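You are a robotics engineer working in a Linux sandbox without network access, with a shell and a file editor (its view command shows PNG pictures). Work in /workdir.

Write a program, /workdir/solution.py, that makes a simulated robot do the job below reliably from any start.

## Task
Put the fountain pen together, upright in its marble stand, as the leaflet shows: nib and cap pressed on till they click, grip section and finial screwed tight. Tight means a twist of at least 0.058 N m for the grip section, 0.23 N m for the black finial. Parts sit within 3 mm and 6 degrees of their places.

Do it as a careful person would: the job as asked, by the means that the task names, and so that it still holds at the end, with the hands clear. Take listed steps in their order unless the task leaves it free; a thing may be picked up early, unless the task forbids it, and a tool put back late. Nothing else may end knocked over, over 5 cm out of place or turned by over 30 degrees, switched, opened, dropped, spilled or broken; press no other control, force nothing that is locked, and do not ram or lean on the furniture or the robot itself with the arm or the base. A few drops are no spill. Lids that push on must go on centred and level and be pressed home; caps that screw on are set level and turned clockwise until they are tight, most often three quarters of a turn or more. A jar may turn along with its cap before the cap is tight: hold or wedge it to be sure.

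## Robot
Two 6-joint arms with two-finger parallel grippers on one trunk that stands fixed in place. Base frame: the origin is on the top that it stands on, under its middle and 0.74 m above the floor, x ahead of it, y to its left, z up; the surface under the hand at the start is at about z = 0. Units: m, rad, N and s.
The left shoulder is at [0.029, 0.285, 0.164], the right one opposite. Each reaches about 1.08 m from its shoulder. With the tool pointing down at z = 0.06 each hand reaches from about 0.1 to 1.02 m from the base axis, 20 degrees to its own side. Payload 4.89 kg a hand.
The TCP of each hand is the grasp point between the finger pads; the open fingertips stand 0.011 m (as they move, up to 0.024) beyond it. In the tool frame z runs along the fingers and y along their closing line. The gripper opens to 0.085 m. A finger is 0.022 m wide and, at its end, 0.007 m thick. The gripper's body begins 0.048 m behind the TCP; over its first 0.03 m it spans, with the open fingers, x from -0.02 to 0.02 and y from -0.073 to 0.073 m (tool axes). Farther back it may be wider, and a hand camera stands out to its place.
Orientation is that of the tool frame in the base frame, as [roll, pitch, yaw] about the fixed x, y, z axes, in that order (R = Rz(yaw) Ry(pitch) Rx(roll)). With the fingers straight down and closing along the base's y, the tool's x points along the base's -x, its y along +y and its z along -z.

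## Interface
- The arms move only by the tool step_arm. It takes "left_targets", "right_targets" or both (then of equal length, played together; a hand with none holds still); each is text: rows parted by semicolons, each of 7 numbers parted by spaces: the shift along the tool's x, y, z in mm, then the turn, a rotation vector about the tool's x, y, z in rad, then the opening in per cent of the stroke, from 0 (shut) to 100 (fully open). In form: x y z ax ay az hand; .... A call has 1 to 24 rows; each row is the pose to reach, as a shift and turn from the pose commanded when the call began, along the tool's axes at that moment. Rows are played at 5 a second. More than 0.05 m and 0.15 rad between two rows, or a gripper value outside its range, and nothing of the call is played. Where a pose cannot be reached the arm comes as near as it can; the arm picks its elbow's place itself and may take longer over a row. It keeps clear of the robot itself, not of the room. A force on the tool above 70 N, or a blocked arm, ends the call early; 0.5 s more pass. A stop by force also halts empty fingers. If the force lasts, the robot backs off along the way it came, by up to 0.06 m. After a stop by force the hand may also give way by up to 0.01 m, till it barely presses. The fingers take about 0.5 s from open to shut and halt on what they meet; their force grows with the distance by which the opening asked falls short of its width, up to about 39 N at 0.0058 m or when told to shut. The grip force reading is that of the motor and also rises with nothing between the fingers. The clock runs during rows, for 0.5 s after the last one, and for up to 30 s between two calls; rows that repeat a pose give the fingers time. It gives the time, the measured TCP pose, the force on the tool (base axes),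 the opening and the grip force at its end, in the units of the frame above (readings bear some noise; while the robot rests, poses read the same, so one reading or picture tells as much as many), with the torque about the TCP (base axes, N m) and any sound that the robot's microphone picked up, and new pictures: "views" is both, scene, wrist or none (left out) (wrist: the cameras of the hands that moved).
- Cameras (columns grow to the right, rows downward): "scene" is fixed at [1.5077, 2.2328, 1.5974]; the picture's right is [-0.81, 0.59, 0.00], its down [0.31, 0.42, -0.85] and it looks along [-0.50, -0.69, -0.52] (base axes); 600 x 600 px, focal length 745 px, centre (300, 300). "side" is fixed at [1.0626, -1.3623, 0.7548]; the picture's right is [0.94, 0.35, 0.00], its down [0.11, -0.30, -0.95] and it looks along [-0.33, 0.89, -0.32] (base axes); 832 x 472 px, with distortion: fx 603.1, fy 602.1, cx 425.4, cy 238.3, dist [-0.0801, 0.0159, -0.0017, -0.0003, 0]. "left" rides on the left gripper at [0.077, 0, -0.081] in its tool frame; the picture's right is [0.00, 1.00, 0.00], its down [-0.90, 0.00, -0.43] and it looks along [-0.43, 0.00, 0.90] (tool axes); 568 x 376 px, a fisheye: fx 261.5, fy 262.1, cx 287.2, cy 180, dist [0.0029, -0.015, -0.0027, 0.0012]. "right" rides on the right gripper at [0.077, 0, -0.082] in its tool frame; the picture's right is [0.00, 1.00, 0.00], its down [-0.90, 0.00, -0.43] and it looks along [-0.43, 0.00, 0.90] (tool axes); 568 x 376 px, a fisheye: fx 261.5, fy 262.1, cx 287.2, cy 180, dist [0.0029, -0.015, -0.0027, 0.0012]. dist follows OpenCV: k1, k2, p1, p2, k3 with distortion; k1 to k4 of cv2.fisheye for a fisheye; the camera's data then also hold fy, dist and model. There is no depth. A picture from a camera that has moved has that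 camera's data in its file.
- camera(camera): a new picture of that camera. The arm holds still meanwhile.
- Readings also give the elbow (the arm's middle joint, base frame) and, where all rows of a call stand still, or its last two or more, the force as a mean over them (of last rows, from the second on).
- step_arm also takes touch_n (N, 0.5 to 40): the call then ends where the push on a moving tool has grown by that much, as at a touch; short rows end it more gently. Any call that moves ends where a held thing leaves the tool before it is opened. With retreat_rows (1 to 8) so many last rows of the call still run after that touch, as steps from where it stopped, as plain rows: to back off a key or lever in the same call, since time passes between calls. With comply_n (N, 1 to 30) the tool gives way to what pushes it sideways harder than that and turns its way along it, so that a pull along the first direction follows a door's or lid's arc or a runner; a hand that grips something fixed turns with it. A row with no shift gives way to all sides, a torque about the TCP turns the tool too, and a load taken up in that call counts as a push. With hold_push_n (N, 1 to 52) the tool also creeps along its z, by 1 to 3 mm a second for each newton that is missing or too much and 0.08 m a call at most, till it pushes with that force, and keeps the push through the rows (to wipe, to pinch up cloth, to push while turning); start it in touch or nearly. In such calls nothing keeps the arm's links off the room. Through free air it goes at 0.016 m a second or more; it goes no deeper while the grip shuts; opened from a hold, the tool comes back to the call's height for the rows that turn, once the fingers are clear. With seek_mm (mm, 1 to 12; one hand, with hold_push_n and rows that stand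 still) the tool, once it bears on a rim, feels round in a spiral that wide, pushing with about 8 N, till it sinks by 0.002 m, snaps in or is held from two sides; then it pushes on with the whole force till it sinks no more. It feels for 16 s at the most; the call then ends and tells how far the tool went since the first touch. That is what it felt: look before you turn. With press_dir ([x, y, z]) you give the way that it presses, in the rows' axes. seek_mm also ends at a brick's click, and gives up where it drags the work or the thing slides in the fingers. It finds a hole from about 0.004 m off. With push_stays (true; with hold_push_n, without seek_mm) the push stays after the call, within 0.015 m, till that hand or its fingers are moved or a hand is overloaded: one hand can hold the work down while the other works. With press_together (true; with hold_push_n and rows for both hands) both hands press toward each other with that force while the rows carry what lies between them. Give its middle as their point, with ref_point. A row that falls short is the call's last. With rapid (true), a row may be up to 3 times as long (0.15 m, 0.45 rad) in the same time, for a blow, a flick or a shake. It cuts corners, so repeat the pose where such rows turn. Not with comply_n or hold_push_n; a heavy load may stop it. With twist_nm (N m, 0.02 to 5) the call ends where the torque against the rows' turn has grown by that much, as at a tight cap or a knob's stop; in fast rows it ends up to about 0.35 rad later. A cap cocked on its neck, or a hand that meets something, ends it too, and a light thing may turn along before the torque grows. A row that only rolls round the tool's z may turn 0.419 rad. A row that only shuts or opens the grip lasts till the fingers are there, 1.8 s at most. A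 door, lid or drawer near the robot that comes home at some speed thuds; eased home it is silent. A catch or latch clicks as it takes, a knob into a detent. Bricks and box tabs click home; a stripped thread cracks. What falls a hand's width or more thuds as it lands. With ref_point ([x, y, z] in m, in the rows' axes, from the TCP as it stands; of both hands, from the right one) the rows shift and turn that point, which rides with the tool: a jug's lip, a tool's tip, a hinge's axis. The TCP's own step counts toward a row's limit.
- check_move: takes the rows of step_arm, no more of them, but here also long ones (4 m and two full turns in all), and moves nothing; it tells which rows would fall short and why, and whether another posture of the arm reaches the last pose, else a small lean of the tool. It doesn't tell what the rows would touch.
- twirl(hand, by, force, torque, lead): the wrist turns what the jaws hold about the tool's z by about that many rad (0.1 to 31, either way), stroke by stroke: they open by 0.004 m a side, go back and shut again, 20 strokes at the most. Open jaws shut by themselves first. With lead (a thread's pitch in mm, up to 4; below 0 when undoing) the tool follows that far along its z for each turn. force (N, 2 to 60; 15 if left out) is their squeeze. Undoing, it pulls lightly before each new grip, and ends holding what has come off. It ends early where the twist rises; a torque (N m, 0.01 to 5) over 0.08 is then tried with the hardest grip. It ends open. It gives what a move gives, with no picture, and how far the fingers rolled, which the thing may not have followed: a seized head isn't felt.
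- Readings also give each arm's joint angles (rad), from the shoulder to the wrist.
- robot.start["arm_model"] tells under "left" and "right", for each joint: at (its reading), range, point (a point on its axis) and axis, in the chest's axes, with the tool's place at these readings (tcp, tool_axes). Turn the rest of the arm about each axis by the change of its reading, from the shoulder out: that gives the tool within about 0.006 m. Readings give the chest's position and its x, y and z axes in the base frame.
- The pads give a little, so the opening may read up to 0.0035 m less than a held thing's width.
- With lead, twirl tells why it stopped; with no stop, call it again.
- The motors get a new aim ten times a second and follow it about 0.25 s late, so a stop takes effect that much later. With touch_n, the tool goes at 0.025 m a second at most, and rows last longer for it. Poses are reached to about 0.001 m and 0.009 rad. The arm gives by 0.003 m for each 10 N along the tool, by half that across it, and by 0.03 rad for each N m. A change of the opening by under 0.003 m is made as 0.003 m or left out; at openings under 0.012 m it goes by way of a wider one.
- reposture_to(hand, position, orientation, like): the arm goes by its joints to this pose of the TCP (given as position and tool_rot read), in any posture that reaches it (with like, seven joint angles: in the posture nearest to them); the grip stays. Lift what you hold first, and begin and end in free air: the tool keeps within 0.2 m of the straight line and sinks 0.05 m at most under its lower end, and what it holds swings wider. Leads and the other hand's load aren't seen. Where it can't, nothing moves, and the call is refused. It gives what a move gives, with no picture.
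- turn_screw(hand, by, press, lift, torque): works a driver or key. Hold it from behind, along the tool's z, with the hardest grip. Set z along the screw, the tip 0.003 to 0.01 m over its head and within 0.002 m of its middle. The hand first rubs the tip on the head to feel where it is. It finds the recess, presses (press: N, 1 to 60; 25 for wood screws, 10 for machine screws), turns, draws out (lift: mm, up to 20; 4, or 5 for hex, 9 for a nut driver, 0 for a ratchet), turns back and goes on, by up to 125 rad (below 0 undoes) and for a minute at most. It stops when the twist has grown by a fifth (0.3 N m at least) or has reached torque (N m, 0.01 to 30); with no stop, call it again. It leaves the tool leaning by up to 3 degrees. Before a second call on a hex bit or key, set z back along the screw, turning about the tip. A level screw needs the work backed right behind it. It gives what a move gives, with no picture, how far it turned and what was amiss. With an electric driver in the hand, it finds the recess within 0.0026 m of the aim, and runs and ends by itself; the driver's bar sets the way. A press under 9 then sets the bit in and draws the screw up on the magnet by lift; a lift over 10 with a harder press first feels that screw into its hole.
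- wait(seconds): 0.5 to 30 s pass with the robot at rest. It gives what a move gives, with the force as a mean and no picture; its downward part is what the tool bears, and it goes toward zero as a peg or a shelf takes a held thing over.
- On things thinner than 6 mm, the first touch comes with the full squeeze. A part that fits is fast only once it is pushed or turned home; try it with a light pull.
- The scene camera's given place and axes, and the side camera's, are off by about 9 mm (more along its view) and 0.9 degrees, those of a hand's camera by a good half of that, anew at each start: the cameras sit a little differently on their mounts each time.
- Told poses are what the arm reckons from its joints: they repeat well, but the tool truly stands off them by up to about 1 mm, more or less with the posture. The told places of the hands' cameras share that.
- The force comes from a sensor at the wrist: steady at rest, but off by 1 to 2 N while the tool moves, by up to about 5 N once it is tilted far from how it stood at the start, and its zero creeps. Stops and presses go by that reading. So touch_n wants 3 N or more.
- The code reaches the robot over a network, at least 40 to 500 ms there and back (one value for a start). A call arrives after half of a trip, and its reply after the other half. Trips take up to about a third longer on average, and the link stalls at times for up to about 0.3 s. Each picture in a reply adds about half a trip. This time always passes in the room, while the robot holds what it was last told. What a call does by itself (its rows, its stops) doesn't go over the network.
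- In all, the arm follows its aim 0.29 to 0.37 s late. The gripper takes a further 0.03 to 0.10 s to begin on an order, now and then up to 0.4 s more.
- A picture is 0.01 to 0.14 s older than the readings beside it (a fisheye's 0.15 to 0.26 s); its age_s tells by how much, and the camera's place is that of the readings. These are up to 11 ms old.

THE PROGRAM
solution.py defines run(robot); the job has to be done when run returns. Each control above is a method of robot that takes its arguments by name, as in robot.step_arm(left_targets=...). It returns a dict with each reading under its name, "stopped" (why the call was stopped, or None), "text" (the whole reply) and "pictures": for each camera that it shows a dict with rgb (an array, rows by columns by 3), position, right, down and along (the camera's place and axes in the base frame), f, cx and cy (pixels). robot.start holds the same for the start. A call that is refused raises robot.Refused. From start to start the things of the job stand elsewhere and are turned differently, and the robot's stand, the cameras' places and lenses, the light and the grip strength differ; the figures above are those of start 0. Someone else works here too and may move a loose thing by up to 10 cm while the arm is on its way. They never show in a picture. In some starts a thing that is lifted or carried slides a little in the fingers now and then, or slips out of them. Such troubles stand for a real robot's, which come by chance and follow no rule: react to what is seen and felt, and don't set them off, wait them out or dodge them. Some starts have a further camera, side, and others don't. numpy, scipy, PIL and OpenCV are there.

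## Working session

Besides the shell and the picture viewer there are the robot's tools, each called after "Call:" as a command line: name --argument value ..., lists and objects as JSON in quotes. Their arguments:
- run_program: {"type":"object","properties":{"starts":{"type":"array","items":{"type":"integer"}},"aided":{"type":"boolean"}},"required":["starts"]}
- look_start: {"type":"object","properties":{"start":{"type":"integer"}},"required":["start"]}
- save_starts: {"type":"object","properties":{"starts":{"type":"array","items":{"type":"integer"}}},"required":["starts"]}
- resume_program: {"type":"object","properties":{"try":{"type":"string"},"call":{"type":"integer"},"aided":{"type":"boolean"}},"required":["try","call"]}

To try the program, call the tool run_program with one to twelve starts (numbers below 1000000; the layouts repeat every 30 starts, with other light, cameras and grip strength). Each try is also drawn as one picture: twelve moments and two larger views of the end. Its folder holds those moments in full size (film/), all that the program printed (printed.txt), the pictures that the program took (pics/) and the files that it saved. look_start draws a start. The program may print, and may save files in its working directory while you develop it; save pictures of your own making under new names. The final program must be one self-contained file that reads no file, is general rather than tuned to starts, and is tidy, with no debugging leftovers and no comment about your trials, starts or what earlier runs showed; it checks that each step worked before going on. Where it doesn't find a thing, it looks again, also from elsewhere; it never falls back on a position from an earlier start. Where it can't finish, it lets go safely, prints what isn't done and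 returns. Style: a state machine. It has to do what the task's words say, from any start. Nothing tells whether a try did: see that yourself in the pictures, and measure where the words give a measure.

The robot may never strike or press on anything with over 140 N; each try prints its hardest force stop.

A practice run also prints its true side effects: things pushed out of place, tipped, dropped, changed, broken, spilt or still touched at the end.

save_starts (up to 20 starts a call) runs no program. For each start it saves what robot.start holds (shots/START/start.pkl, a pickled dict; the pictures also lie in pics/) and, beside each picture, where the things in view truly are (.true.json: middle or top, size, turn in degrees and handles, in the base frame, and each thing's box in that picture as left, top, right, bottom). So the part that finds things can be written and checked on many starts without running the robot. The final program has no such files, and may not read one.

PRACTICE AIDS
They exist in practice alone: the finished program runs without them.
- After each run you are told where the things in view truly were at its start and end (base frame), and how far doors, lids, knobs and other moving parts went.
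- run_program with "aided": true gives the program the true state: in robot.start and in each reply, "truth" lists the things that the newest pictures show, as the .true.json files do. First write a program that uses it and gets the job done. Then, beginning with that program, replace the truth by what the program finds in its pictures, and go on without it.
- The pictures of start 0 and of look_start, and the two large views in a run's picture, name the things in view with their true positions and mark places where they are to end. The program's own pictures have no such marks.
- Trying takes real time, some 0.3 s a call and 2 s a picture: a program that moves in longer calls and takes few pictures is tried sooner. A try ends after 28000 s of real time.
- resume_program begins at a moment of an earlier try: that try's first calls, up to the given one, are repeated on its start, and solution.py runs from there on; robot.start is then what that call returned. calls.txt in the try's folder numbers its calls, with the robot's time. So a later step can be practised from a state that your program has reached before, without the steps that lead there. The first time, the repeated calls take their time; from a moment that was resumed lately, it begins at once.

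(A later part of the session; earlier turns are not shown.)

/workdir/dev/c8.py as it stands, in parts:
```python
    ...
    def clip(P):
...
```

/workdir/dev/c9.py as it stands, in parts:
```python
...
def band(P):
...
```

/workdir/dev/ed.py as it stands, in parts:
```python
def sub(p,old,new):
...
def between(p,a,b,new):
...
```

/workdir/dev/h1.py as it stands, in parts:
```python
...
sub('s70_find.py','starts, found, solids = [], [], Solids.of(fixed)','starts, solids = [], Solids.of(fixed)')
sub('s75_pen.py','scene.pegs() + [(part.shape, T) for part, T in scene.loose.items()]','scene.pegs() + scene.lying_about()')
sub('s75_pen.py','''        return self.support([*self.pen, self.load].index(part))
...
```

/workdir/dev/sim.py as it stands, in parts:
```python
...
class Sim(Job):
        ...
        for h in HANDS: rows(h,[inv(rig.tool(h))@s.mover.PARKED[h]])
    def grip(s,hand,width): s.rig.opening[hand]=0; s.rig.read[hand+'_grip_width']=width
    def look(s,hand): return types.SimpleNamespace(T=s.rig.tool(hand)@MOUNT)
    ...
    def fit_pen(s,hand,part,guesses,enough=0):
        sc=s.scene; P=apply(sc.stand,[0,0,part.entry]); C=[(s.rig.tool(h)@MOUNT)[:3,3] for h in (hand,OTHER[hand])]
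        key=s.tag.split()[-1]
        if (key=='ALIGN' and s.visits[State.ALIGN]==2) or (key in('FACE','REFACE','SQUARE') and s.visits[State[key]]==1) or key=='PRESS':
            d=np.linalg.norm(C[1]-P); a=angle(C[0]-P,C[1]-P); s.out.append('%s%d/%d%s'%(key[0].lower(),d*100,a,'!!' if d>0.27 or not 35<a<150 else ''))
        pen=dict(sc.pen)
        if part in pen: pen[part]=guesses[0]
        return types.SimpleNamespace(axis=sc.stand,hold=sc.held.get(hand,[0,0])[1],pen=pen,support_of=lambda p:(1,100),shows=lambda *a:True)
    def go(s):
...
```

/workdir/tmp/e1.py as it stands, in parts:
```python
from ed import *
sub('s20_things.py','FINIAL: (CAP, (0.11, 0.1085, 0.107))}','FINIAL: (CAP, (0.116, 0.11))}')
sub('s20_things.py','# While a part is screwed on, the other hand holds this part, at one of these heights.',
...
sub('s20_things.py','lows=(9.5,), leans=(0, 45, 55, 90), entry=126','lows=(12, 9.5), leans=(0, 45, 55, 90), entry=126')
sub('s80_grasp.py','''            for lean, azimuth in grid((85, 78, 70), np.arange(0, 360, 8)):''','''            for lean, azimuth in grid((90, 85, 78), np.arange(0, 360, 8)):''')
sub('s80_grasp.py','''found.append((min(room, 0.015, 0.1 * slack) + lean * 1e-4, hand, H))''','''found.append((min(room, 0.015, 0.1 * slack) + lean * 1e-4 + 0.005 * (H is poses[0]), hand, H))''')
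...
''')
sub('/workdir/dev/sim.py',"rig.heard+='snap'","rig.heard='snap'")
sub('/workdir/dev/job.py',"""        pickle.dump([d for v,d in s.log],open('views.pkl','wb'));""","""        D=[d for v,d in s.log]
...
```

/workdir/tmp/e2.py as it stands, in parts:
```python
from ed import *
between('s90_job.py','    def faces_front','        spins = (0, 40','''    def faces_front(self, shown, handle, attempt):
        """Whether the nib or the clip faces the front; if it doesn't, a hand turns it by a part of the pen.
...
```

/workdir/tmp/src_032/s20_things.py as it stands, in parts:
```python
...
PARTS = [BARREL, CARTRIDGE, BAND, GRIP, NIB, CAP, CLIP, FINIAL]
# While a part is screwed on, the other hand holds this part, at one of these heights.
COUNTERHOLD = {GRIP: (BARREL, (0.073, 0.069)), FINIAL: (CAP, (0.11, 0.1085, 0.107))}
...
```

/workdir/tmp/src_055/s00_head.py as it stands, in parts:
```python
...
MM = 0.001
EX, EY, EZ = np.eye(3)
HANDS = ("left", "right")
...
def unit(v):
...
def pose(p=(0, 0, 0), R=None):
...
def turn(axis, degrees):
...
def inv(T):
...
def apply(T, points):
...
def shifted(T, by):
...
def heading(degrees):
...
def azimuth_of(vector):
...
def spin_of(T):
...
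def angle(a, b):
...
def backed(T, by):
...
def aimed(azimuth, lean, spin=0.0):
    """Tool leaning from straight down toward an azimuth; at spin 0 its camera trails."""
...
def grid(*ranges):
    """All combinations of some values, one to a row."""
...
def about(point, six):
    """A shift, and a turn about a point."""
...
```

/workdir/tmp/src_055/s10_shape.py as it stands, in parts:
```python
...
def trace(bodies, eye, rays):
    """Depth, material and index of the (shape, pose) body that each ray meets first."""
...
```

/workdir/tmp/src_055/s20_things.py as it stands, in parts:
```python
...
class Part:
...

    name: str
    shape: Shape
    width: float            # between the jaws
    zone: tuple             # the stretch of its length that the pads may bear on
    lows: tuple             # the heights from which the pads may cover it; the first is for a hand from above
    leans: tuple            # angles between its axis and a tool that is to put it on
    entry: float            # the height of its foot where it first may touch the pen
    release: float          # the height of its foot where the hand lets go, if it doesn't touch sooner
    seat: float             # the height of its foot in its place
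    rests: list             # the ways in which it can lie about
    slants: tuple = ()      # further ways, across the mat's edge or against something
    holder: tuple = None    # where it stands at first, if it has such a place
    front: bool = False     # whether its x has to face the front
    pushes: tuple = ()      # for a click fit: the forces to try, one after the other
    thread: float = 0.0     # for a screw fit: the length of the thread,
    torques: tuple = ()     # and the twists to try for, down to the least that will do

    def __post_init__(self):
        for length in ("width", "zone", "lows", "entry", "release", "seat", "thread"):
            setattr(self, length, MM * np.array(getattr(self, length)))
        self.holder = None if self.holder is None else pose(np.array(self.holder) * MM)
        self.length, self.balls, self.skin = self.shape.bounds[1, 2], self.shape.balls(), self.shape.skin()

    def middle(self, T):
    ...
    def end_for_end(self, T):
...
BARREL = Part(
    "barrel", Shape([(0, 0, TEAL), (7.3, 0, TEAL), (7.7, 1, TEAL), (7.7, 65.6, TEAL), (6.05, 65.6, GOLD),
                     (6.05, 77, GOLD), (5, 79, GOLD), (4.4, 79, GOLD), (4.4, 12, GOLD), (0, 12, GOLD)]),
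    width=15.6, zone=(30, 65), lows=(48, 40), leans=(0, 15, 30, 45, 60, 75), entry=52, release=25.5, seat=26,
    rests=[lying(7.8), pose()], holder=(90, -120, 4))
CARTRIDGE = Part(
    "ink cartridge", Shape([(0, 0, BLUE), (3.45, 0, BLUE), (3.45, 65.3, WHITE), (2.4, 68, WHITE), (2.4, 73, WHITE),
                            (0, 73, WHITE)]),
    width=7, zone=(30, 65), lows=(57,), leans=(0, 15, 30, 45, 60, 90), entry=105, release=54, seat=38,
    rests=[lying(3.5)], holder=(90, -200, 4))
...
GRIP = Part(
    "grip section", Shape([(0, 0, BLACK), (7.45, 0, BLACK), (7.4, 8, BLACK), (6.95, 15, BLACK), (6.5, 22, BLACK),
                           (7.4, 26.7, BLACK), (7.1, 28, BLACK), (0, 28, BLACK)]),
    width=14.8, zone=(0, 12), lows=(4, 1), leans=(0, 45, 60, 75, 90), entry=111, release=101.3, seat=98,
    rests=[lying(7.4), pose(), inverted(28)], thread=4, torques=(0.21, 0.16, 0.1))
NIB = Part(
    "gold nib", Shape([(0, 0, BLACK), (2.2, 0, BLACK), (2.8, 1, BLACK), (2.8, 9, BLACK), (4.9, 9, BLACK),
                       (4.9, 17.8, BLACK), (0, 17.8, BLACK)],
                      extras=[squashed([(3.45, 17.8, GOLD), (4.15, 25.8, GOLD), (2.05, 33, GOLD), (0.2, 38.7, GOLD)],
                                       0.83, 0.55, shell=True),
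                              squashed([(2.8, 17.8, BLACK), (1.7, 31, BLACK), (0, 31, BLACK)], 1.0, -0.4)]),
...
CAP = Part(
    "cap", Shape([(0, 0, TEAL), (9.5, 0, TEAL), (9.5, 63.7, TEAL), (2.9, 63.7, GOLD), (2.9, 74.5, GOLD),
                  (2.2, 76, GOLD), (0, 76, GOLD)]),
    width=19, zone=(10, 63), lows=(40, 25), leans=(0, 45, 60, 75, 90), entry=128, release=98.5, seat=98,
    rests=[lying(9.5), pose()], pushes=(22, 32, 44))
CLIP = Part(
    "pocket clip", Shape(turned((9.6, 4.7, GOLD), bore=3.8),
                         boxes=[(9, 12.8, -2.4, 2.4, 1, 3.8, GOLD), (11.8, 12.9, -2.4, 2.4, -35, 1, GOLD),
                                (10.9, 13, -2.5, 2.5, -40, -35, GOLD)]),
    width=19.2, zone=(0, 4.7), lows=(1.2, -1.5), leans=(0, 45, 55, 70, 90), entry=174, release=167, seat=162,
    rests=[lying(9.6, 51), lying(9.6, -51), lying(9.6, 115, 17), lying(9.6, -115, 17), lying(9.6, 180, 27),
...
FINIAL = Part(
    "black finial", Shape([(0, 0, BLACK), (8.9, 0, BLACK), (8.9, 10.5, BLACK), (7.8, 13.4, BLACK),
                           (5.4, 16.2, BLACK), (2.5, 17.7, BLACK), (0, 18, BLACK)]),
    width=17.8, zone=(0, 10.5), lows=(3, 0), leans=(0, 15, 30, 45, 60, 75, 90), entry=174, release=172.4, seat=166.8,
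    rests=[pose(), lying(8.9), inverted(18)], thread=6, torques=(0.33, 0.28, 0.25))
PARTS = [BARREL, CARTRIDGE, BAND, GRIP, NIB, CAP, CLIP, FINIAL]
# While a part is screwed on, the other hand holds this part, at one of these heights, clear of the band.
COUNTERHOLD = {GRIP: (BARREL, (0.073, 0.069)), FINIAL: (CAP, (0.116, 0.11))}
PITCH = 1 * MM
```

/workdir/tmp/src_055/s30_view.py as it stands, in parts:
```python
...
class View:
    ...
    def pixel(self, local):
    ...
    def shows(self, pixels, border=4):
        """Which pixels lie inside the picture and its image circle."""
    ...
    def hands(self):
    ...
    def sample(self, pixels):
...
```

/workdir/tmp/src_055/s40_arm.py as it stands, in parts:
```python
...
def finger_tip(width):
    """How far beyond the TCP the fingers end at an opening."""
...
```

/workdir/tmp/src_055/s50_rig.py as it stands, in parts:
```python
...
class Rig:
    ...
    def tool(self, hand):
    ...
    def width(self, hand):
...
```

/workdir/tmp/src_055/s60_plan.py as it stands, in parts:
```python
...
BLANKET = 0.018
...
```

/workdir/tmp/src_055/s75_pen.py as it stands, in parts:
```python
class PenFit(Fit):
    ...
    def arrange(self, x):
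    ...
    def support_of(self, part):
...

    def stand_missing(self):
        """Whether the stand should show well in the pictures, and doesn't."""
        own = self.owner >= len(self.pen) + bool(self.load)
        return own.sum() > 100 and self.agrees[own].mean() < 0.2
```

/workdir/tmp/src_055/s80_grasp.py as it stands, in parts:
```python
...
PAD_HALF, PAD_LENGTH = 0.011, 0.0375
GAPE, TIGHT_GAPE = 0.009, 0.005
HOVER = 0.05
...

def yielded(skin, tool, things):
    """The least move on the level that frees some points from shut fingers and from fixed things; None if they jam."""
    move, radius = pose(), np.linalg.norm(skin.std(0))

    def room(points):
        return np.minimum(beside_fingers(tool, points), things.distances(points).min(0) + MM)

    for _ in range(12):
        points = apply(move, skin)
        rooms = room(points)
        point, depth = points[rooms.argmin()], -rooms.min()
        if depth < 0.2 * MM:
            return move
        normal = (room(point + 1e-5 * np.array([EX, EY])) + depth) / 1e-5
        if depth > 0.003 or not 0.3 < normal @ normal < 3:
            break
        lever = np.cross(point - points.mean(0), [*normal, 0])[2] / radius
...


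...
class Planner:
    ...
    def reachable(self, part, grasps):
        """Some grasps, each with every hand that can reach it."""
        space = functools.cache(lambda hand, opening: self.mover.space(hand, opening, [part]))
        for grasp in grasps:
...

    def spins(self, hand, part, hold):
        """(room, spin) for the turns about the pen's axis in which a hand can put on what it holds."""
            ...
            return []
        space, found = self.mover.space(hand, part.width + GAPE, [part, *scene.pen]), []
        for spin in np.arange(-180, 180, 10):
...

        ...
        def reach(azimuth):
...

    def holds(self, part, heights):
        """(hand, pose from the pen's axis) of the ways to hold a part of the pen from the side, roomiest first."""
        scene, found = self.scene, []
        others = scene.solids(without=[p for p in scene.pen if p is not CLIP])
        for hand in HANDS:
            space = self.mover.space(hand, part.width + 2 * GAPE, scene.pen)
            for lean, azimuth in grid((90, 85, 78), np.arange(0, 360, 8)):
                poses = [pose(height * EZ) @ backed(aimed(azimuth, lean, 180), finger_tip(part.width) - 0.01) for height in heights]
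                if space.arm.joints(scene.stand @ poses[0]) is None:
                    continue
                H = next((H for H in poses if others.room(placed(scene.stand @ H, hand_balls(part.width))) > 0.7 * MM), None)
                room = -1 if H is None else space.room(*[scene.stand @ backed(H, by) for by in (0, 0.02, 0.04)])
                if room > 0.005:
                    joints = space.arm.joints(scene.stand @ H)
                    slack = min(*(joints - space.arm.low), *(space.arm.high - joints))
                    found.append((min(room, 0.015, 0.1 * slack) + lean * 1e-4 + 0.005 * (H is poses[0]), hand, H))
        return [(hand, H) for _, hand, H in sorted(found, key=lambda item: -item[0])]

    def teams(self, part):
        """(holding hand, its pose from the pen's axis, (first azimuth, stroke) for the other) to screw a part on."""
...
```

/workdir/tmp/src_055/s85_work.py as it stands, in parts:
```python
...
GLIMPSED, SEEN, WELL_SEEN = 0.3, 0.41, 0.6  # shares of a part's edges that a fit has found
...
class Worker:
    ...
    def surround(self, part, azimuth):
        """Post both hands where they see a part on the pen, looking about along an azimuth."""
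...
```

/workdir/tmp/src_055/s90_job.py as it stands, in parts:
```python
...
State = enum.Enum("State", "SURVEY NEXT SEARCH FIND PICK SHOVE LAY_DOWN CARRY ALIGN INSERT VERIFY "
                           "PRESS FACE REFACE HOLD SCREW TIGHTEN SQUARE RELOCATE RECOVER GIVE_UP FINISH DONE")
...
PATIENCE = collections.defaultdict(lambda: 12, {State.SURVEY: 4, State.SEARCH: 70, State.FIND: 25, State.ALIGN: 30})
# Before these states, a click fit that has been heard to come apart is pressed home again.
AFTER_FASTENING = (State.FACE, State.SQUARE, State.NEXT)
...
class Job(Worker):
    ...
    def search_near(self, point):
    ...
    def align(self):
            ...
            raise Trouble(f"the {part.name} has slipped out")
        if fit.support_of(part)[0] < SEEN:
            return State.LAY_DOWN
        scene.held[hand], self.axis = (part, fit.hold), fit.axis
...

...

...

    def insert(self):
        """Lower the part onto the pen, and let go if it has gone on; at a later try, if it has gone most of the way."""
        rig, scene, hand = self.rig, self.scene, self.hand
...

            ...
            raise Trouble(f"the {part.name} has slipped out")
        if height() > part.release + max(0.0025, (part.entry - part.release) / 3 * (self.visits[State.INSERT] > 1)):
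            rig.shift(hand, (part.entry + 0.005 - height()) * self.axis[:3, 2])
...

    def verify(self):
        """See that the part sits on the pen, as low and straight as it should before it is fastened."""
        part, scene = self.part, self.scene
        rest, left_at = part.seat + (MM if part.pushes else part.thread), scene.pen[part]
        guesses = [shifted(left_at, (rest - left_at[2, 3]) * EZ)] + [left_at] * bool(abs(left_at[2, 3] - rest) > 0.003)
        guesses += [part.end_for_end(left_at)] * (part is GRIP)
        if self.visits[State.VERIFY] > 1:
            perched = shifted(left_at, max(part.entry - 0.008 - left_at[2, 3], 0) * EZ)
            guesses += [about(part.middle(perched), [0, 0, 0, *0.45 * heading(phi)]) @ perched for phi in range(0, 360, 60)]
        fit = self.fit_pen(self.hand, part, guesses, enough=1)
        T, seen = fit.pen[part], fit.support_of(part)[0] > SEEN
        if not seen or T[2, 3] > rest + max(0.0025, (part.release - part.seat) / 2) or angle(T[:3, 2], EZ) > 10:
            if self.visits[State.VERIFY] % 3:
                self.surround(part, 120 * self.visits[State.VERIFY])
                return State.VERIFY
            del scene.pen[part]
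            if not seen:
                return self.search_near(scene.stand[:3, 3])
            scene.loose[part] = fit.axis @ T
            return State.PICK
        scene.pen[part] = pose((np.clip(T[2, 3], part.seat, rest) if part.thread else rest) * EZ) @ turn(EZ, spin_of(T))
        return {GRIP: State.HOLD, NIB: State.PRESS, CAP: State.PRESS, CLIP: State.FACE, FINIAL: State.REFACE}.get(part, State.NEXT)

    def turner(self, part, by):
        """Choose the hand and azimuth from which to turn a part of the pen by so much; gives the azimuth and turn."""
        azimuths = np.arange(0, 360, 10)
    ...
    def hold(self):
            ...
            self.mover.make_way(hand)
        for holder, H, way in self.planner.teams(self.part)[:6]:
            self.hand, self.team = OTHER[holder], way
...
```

View /workdir/tmp/a.png

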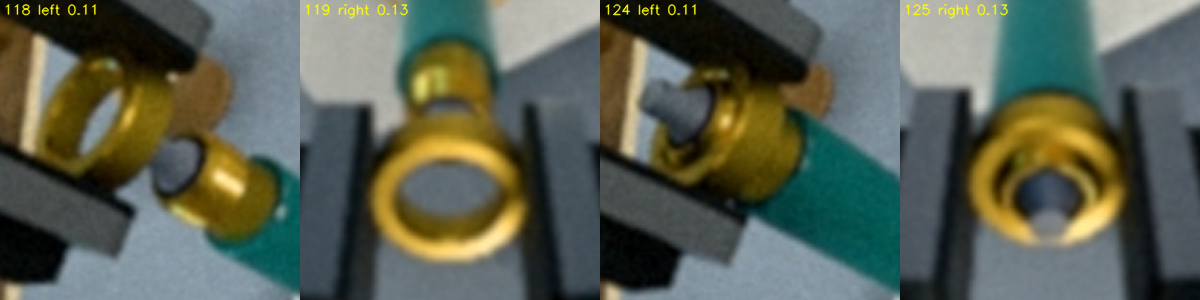

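```bash
cd /workdir; grep -A1 "INSERT #" runs/05[25]*/log.txt | grep -v "VERIFY\|INSERT\|^--" | cut -c1-170; cd dev; cat > ../tmp/e4.py <<'EOF'
from ed import *
# heights below which a part is let go
sub('s20_things.py','''    release: float          # the height of its foot where the hand lets go, if it doesn't touch sooner
''','''    caught: float           # the height of its foot below which it can't fall off the pen any more
    release: float          # the height of its foot where the hand lets go, if it doesn't touch sooner
''')
sub('s20_things.py','"entry", "release"','"entry", "caught", "release"')
for entry,release,c in ((52,25.5,42),(105,54,90),(111,93.5,101),(111,101.3,104),(126,121.8,124.3),(128,98.5,112),(174,167,170.5),(174,172.4,175)):
    import re
    s=open('/workdir/src/s20_things.py').read()
    m=re.findall(r', entry=%s, release=%s, (seat=[\d.]+),\n'%(entry,release),s); assert len(m)==1,(entry,m)
    sub('s20_things.py',', entry=%s, release=%s, %s,\n'%(entry,release,m[0]),',\n    entry=%s, caught=%s, release=%s, %s,\n'%(entry,c,release,m[0]))
sub('s90_job.py','''        """Lower the part onto the pen, and let go if it has gone on; at a later try, if it has gone most of the way."""''',
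'''        """Lower the part onto the pen, and let go if it is caught there: one that sticks would draw the pen up again."""''')
sub('s90_job.py','''        if height() > part.release + max(0.0025, (part.entry - part.release) / 3 * (self.visits[State.INSERT] > 1)):''','''        if height() > part.caught:''')
sub('s90_job.py','''        if fit.support_of(part)[0] < SEEN:
            return State.LAY_DOWN''','''        if fit.support_of(part)[0] < (SEEN if self.visits[State.CARRY] < 3 else GLIMPSED):
            return State.LAY_DOWN''')
between('s90_job.py','    def verify(self):','    def turner','''    def verify(self):
        """See that the part sits on the pen, as low and straight as it should before it is fastened."""
        part, scene = self.part, self.scene
        rest, left_at = part.seat + (MM if part.pushes else part.thread), scene.pen[part]
        perched = shifted(left_at, max(part.entry - 0.008 - left_at[2, 3], 0) * EZ)
        cocked = [about(part.middle(perched), [0, 0, 0, *0.45 * heading(phi)]) @ perched for phi in range(0, 360, 60)]
        guesses = [shifted(left_at, (rest - left_at[2, 3]) * EZ)] + [left_at] * bool(abs(left_at[2, 3] - rest) > 0.003)
        guesses += [part.end_for_end(left_at)] * (part is GRIP)
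        for look in range(3):
            if look or self.visits[State.VERIFY] > 1:
                self.surround(part, 120 * look + 50 * self.visits[State.VERIFY])
            fit = self.fit_pen(self.hand, part, guesses + cocked * bool(look), enough=1)
            T, seen = fit.pen[part], fit.support_of(part)[0] > SEEN
            if part is CARTRIDGE and fit.mouth_is_filled():
                T, seen = guesses[0], True
            if seen and T[2, 3] < rest + max(0.0025, (part.release - part.seat) / 2) and angle(T[:3, 2], EZ) < 10:
                scene.pen[part] = pose((np.clip(T[2, 3], part.seat, rest) if part.thread else rest) * EZ) @ turn(EZ, spin_of(T))
                return FASTENING.get(part, State.NEXT)
        del scene.pen[part]
        if not seen:
            return self.search_near(scene.stand[:3, 3])
        scene.loose[part] = fit.axis @ T
        return State.PICK

''')
sub('s90_job.py','''# Before these states''','''# What follows once a part sits on the pen.
FASTENING = {GRIP: State.HOLD, NIB: State.PRESS, CAP: State.PRESS, CLIP: State.FACE, FINIAL: State.REFACE}
# Before these states''')
sub('s90_job.py','self.planner.teams(self.part)[:6]','self.planner.teams(self.part)[:12]')
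sub('s75_pen.py','''    def stand_missing(self):''','''    def mouth_is_filled(self):
        """Whether the barrel's mouth is pale with the cartridge's neck, whose edges hardly show against the mat."""
        points = apply(self.axis, grid((-MM, 0, MM), (-MM, 0, MM), [BARREL.seat + BARREL.length + 0.5 * MM]))
        pale = []
        for view, (camera, _, _) in zip(self.views, self.arrange(self.x)):
            rays, pixels = points - camera[:3, 3], view.pixel(apply(inv(camera), points))
            free = view.shows(pixels) & np.isinf(trace(view.hands(), camera[:3, 3], unit(rays))[0])
            if free.all() and angle(rays[0], -EZ) < 65 and np.linalg.norm(rays[0]) < 0.3:
                pale.append(np.median(view.sample(pixels[None])[0], axis=0).min() > 0.28)
        return bool(pale) and all(pale)

    def stand_missing(self):''')
between('s80_grasp.py','    def holds(self','    def teams','''    def holds(self, part, heights):
        """(hand, pose from the pen's axis) of the ways to hold a part of the pen from the side, roomiest first."""
        scene, found = self.scene, []
        others = np.vstack([apply(T, other.skin) for other, T in scene.pen.items() if other is not part])
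        for hand in HANDS:
            space = self.mover.space(hand, part.width + 2 * GAPE, scene.pen, blanket=BLANKET)
            for lean, azimuth, height in grid((90, 82, 74), np.arange(0, 360, 6), heights):
                H = pose(height * EZ) @ backed(aimed(azimuth, lean, 180), finger_tip(part.width) - 0.01)
                joints = space.arm.joints(scene.stand @ H)
                spare = -1 if joints is None else clear_of_pads(H, part.width, others)
                room = -1 if spare < 0.9 * MM else space.room(*[scene.stand @ backed(H, by) for by in (0, 0.02, 0.04)])
                if room > 0.005:
                    slack = min(*(joints - space.arm.low), *(space.arm.high - joints))
                    found.append((min(room, 0.015, 0.1 * slack) + lean * 1e-4 + 6 * min(spare, 2 * MM), hand, H))
        return [(hand, H) for _, hand, H in sorted(found, key=lambda item: -item[0])]

''')
sub('s80_grasp.py','''def yielded(''','''def clear_of_pads(tool, width, points):
    """How far some points stay from the pads while these shut to a width."""
    x, y, z = apply(inv(tool), points).T
    return np.max([np.abs(x) - PAD_HALF, width / 2 - np.abs(y), z - finger_tip(width)], axis=0).min()


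def yielded(''')
sub('s20_things.py','''COUNTERHOLD = {GRIP: (BARREL, (0.073, 0.069)), FINIAL: (CAP, (0.116, 0.11))}''','''COUNTERHOLD = {GRIP: (BARREL, [0.073]), FINIAL: (CAP, [0.116, 0.11])}''')
sub('s20_things.py','''at one of these heights, clear of the band.''','''at one of these heights.''')
between('s80_grasp.py','''        space = functools.cache(lambda hand, opening''','''    def spins''','''        space = functools.cache(lambda hand, opening, blanket: self.mover.space(hand, opening, [part], blanket=blanket))
        for grasp in grasps:
            for hand in HANDS if grasp.tool[1, 3] > 0 else HANDS[::-1]:
                room, room_above = (space(hand, grasp.opening, blanket).room for blanket in (0.0, BLANKET))
                end = shifted(grasp.tool, grasp.travel)
                if room(grasp.tool, end) > 0 and room_above(backed(grasp.tool, HOVER), backed(end, HOVER), shifted(end, 0.04 * EZ)) > 0.002:
                    yield dataclasses.replace(grasp, hand=hand)

''')
sub('s80_grasp.py','''self.mover.space(hand, part.width + GAPE, [part, *scene.pen]), []''','''self.mover.space(hand, part.width + GAPE, [part, *scene.pen], blanket=BLANKET), []''')
sub('/workdir/dev/sim.py',"shows=lambda *a:True)","mouth_is_filled=lambda:True)")
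sub('/workdir/dev/sim.py',"    def grip(s,hand,width): ","""    def reach(s,hand,tool,**k):
        if s.tag.endswith('HOLD'): s.out.append('H%d/%d/%d'%(azimuth_of(tool[:3,2]),round(angle(tool[:3,2],-EZ)),round(apply(tool,[0,0,finger_tip(.017)-.01])[2]*1e3-9)))
        super().reach(hand,tool,**k)
    def grip(s,hand,width): """)
sub('/workdir/dev/sim.py',"(key in('FACE','REFACE','SQUARE') and s.visits[State[key]]==1)","(key in('FACE','REFACE','SQUARE') and s.visits[State[key]]==1 and part is not NIB)")
EOF
PYTHONPATH=. python ../tmp/e4.py; sed -n '/^BARREL = /,/^PITCH/p' ../src/s20_things.py | grep -n "entry"; bash runsim.sh 0 "0 1 2 3 4 5 6 7" "8 9 10 11 12 13 14 15"
```

```text
runs/052_start45/log.txt-  #136 stopped in row 8 (right hand): the force on the tool changed  F[-2.2, -2.5, 3.6] T[-0.19, -0.28, -0.52] w14.8
runs/055_start44/log.txt-  #107 stopped in row 10 (right hand): the force on the tool change  F[-0.3, -0.4, 0.7] T[0.03, -0.07, 0.0] w19.5
runs/055_start47/log.txt-  #50 stopped in row 7 (right hand): the force on the tool changed  F[-0.2, 0.8, 0.1] T[-0.12, -0.05, 0.01] w15.9
runs/055_start48/log.txt-  #133 stopped in row 12 (right hand): the force on the tool change  F[-1.1, 0.5, 1.4] T[-0.08, -0.16, 0.01] w18.8
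runs/055_start48/log.txt-  #179 stopped in row 7 (right hand): the force on the tool changed  F[5.4, 3.6, 2.0] T[0.05, -0.04, 0.72] w15.2
runs/055_start54/log.txt-band ALIGN #123 t321 r832
5:    entry=52, caught=42, release=25.5, seat=26,
11:    entry=105, caught=90, release=54, seat=38,
16:    entry=111, caught=101, release=93.5, seat=92,
22:    entry=111, caught=104, release=101.3, seat=98,
31:    entry=126, caught=124.3, release=121.8, seat=117,
37:    entry=128, caught=112, release=98.5, seat=98,
44:    entry=174, caught=170.5, release=167, seat=162,
53:    entry=174, caught=175, release=172.4, seat=166.8,
0 |rrel R0 a16/78 |idge R0 a11/78 |band R0 a13/96 |tion R90 a11/101 TROUBLE[tion HOLD: no hand gets to hold the barrel] TROUBLE[tion HOLD: no hand gets to hold the barrel] TROUBLE[tion HOLD: no hand gets to hold the barrel] rows 1206 146s
1 |rrel L0 a16/78 |idge R0 a11/75 |band R0 a11/101 |tion L90 a11/85 TROUBLE[tion HOLD: no hand gets to hold the barrel] TROUBLE[tion HOLD: no hand gets to hold the barrel] TROUBLE[tion HOLD: no hand gets to hold the barrel] rows 1288 40s
2 |rrel R0 a16/78 |idge R0 a11/78 |band R0 a13/96 |tion L45 a11/101 TROUBLE[tion HOLD: no hand gets to hold the barrel] TROUBLE[tion HOLD: no hand gets to hold the barrel] TROUBLE[tion HOLD: no hand gets to hold the barrel] rows 1307 72s
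3 |rrel L0 a20/72 |idge R0 a11/75 |band R0 a11/101 |tion L90 a11/85 TROUBLE[tion HOLD: no hand gets to hold the barrel] TROUBLE[tion HOLD: no hand gets to hold the barrel] TROUBLE[tion HOLD: no hand gets to hold the barrel] rows 1265 55s
4 |rrel R0 a16/78 |idge R0 a11/84 |band R0 a11/88 |tion R90 a11/85 TROUBLE[tion HOLD: no hand gets to hold the barrel] TROUBLE[tion HOLD: no hand gets to hold the barrel] TROUBLE[tion HOLD: no hand gets to hold the barrel] rows 1306 115s
5 |rrel R0 a16/78 |idge R15 a11/88 |band R0 a11/101 |tion L75 a11/80 TROUBLE[tion HOLD: no hand gets to hold the barrel] TROUBLE[tion HOLD: no hand gets to hold the barrel] TROUBLE[tion HOLD: no hand gets to hold the barrel] rows 1198 78s
8 |rrel L0 a16/78 |idge R0 a11/84 |band R0 a11/88 |tion R90 a11/94 TROUBLE[tion HOLD: no hand gets to hold the barrel] TROUBLE[tion HOLD: no hand gets to hold the barrel] TROUBLE[tion HOLD: no hand gets to hold the barrel] rows 1361 25s
9 |rrel R0 a16/78 |idge R0 a11/78 |band R0 a13/96 |tion L45 a11/101 TROUBLE[tion HOLD: no hand gets to hold the barrel] TROUBLE[tion HOLD: no hand gets to hold the barrel] TROUBLE[tion HOLD: no hand gets to hold the barrel] rows 1186 146s
10 |rrel R0 a20/72 |idge R0 a11/63 |band R0 a25/90 |tion R90 a11/95 TROUBLE[tion HOLD: no hand gets to hold the barrel] TROUBLE[tion HOLD: no hand gets to hold the barrel] TROUBLE[tion HOLD: no hand gets to hold the barrel] rows 1338 87s
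11 |rrel R0 a16/78 |idge R15 a11/88 |band R0 a11/101 |tion L90 a11/94 TROUBLE[tion HOLD: no hand gets to hold the barrel] TROUBLE[tion HOLD: no hand gets to hold the barrel] TROUBLE[tion HOLD: no hand gets to hold the barrel] rows 1178 80s
12 |rrel L0 a16/78 |idge R0 a20/72 |band R0 a20/62 |tion R90 a11/88 TROUBLE[tion HOLD: no hand gets to hold the barrel] TROUBLE[tion HOLD: no hand gets to hold the barrel] TROUBLE[tion HOLD: no hand gets to hold the barrel] rows 1211 38s
13 |rrel L0 a16/78 |idge R0 a11/84 |band R0 a11/88 |tion R90 a11/94 TROUBLE[tion HOLD: no hand gets to hold the barrel] TROUBLE[tion HOLD: no hand gets to hold the barrel] TROUBLE[tion HOLD: no hand gets to hold the barrel] rows 1359 24s
14 |rrel R0 a16/78 |idge R0 a11/78 |band R0 a13/96 |tion L45 a11/101 TROUBLE[tion HOLD: no hand gets to hold the barrel] TROUBLE[tion HOLD: no hand gets to hold the barrel] TROUBLE[tion HOLD: no hand gets to hold the barrel] rows 1324 72s
15 |rrel L0 a16/78 |idge R0 a11/84 |band R0 a11/88 |tion R90 a11/94 TROUBLE[tion HOLD: no hand gets to hold the barrel] TROUBLE[tion HOLD: no hand gets to hold the barrel] TROUBLE[tion HOLD: no hand gets to hold the barrel] rows 1384 24s
```

```bash
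cd /workdir; ls; ls dev src; wc -l src/*
```

```text
dev
pics
runs
shots
solution.py
src
start0
tmp
truth.txt
dev:
__pycache__
a1.py
base.py
build.py
c1.py
c10.py
c11.py
c12.py
c13.py
c14.py
c15.py
c2.py
c3.py
c4.py
c5.py
c6.py
c7.py
c8.py
c9.py
drv.py
dry.py
e1.py
ed.py
exp.py
f1.py
g1.py
g2.py
g3.py
g4.py
g5.py
g6.py
g7.py
g8.py
g9.py
h1.py
h2.py
h3.py
h4.py
h5.py
h6.py
job.py
kin.py
ld.py
lg.sh
lib.py
mk.py
mon.sh
moved.py
n1.py
n2.py
off.py
p1.py
p10.py
p11.py
p12.py
p2.py
p3.py
p4.py
p5.py
p6.py
p7.py
p8.py
p9.py
q1.py
q2.py
q3.py
q4.py
q5.py
q6.py
q7.py
r1.py
r2.py
r3.py
r4.py
r5.py
r6.py
r7.py
r8.py
r9.py
rel.py
runsim.sh
s1.py
s2.py
s3.py
s4.py
s5.py
s6.py
sim.py
spinerr.py
supp.py
sv.py
t1.py
t2.py
t3.py
tl.py
v1.py
v2.py
v3.py
v4.py
v5.py
v6.py
v7.py
vdev.py
view.py
yaws.py

src:
s00_head.py
s10_shape.py
s20_things.py
s30_view.py
s40_arm.py
s50_rig.py
s60_plan.py
s70_find.py
s75_pen.py
s80_grasp.py
s85_work.py
s90_job.py
   125 src/s00_head.py
   143 src/s10_shape.py
   147 src/s20_things.py
   232 src/s30_view.py
   146 src/s40_arm.py
   117 src/s50_rig.py
   171 src/s60_plan.py
   276 src/s70_find.py
    63 src/s75_pen.py
   321 src/s80_grasp.py
   199 src/s85_work.py
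   453 src/s90_job.py
  2393 total
```

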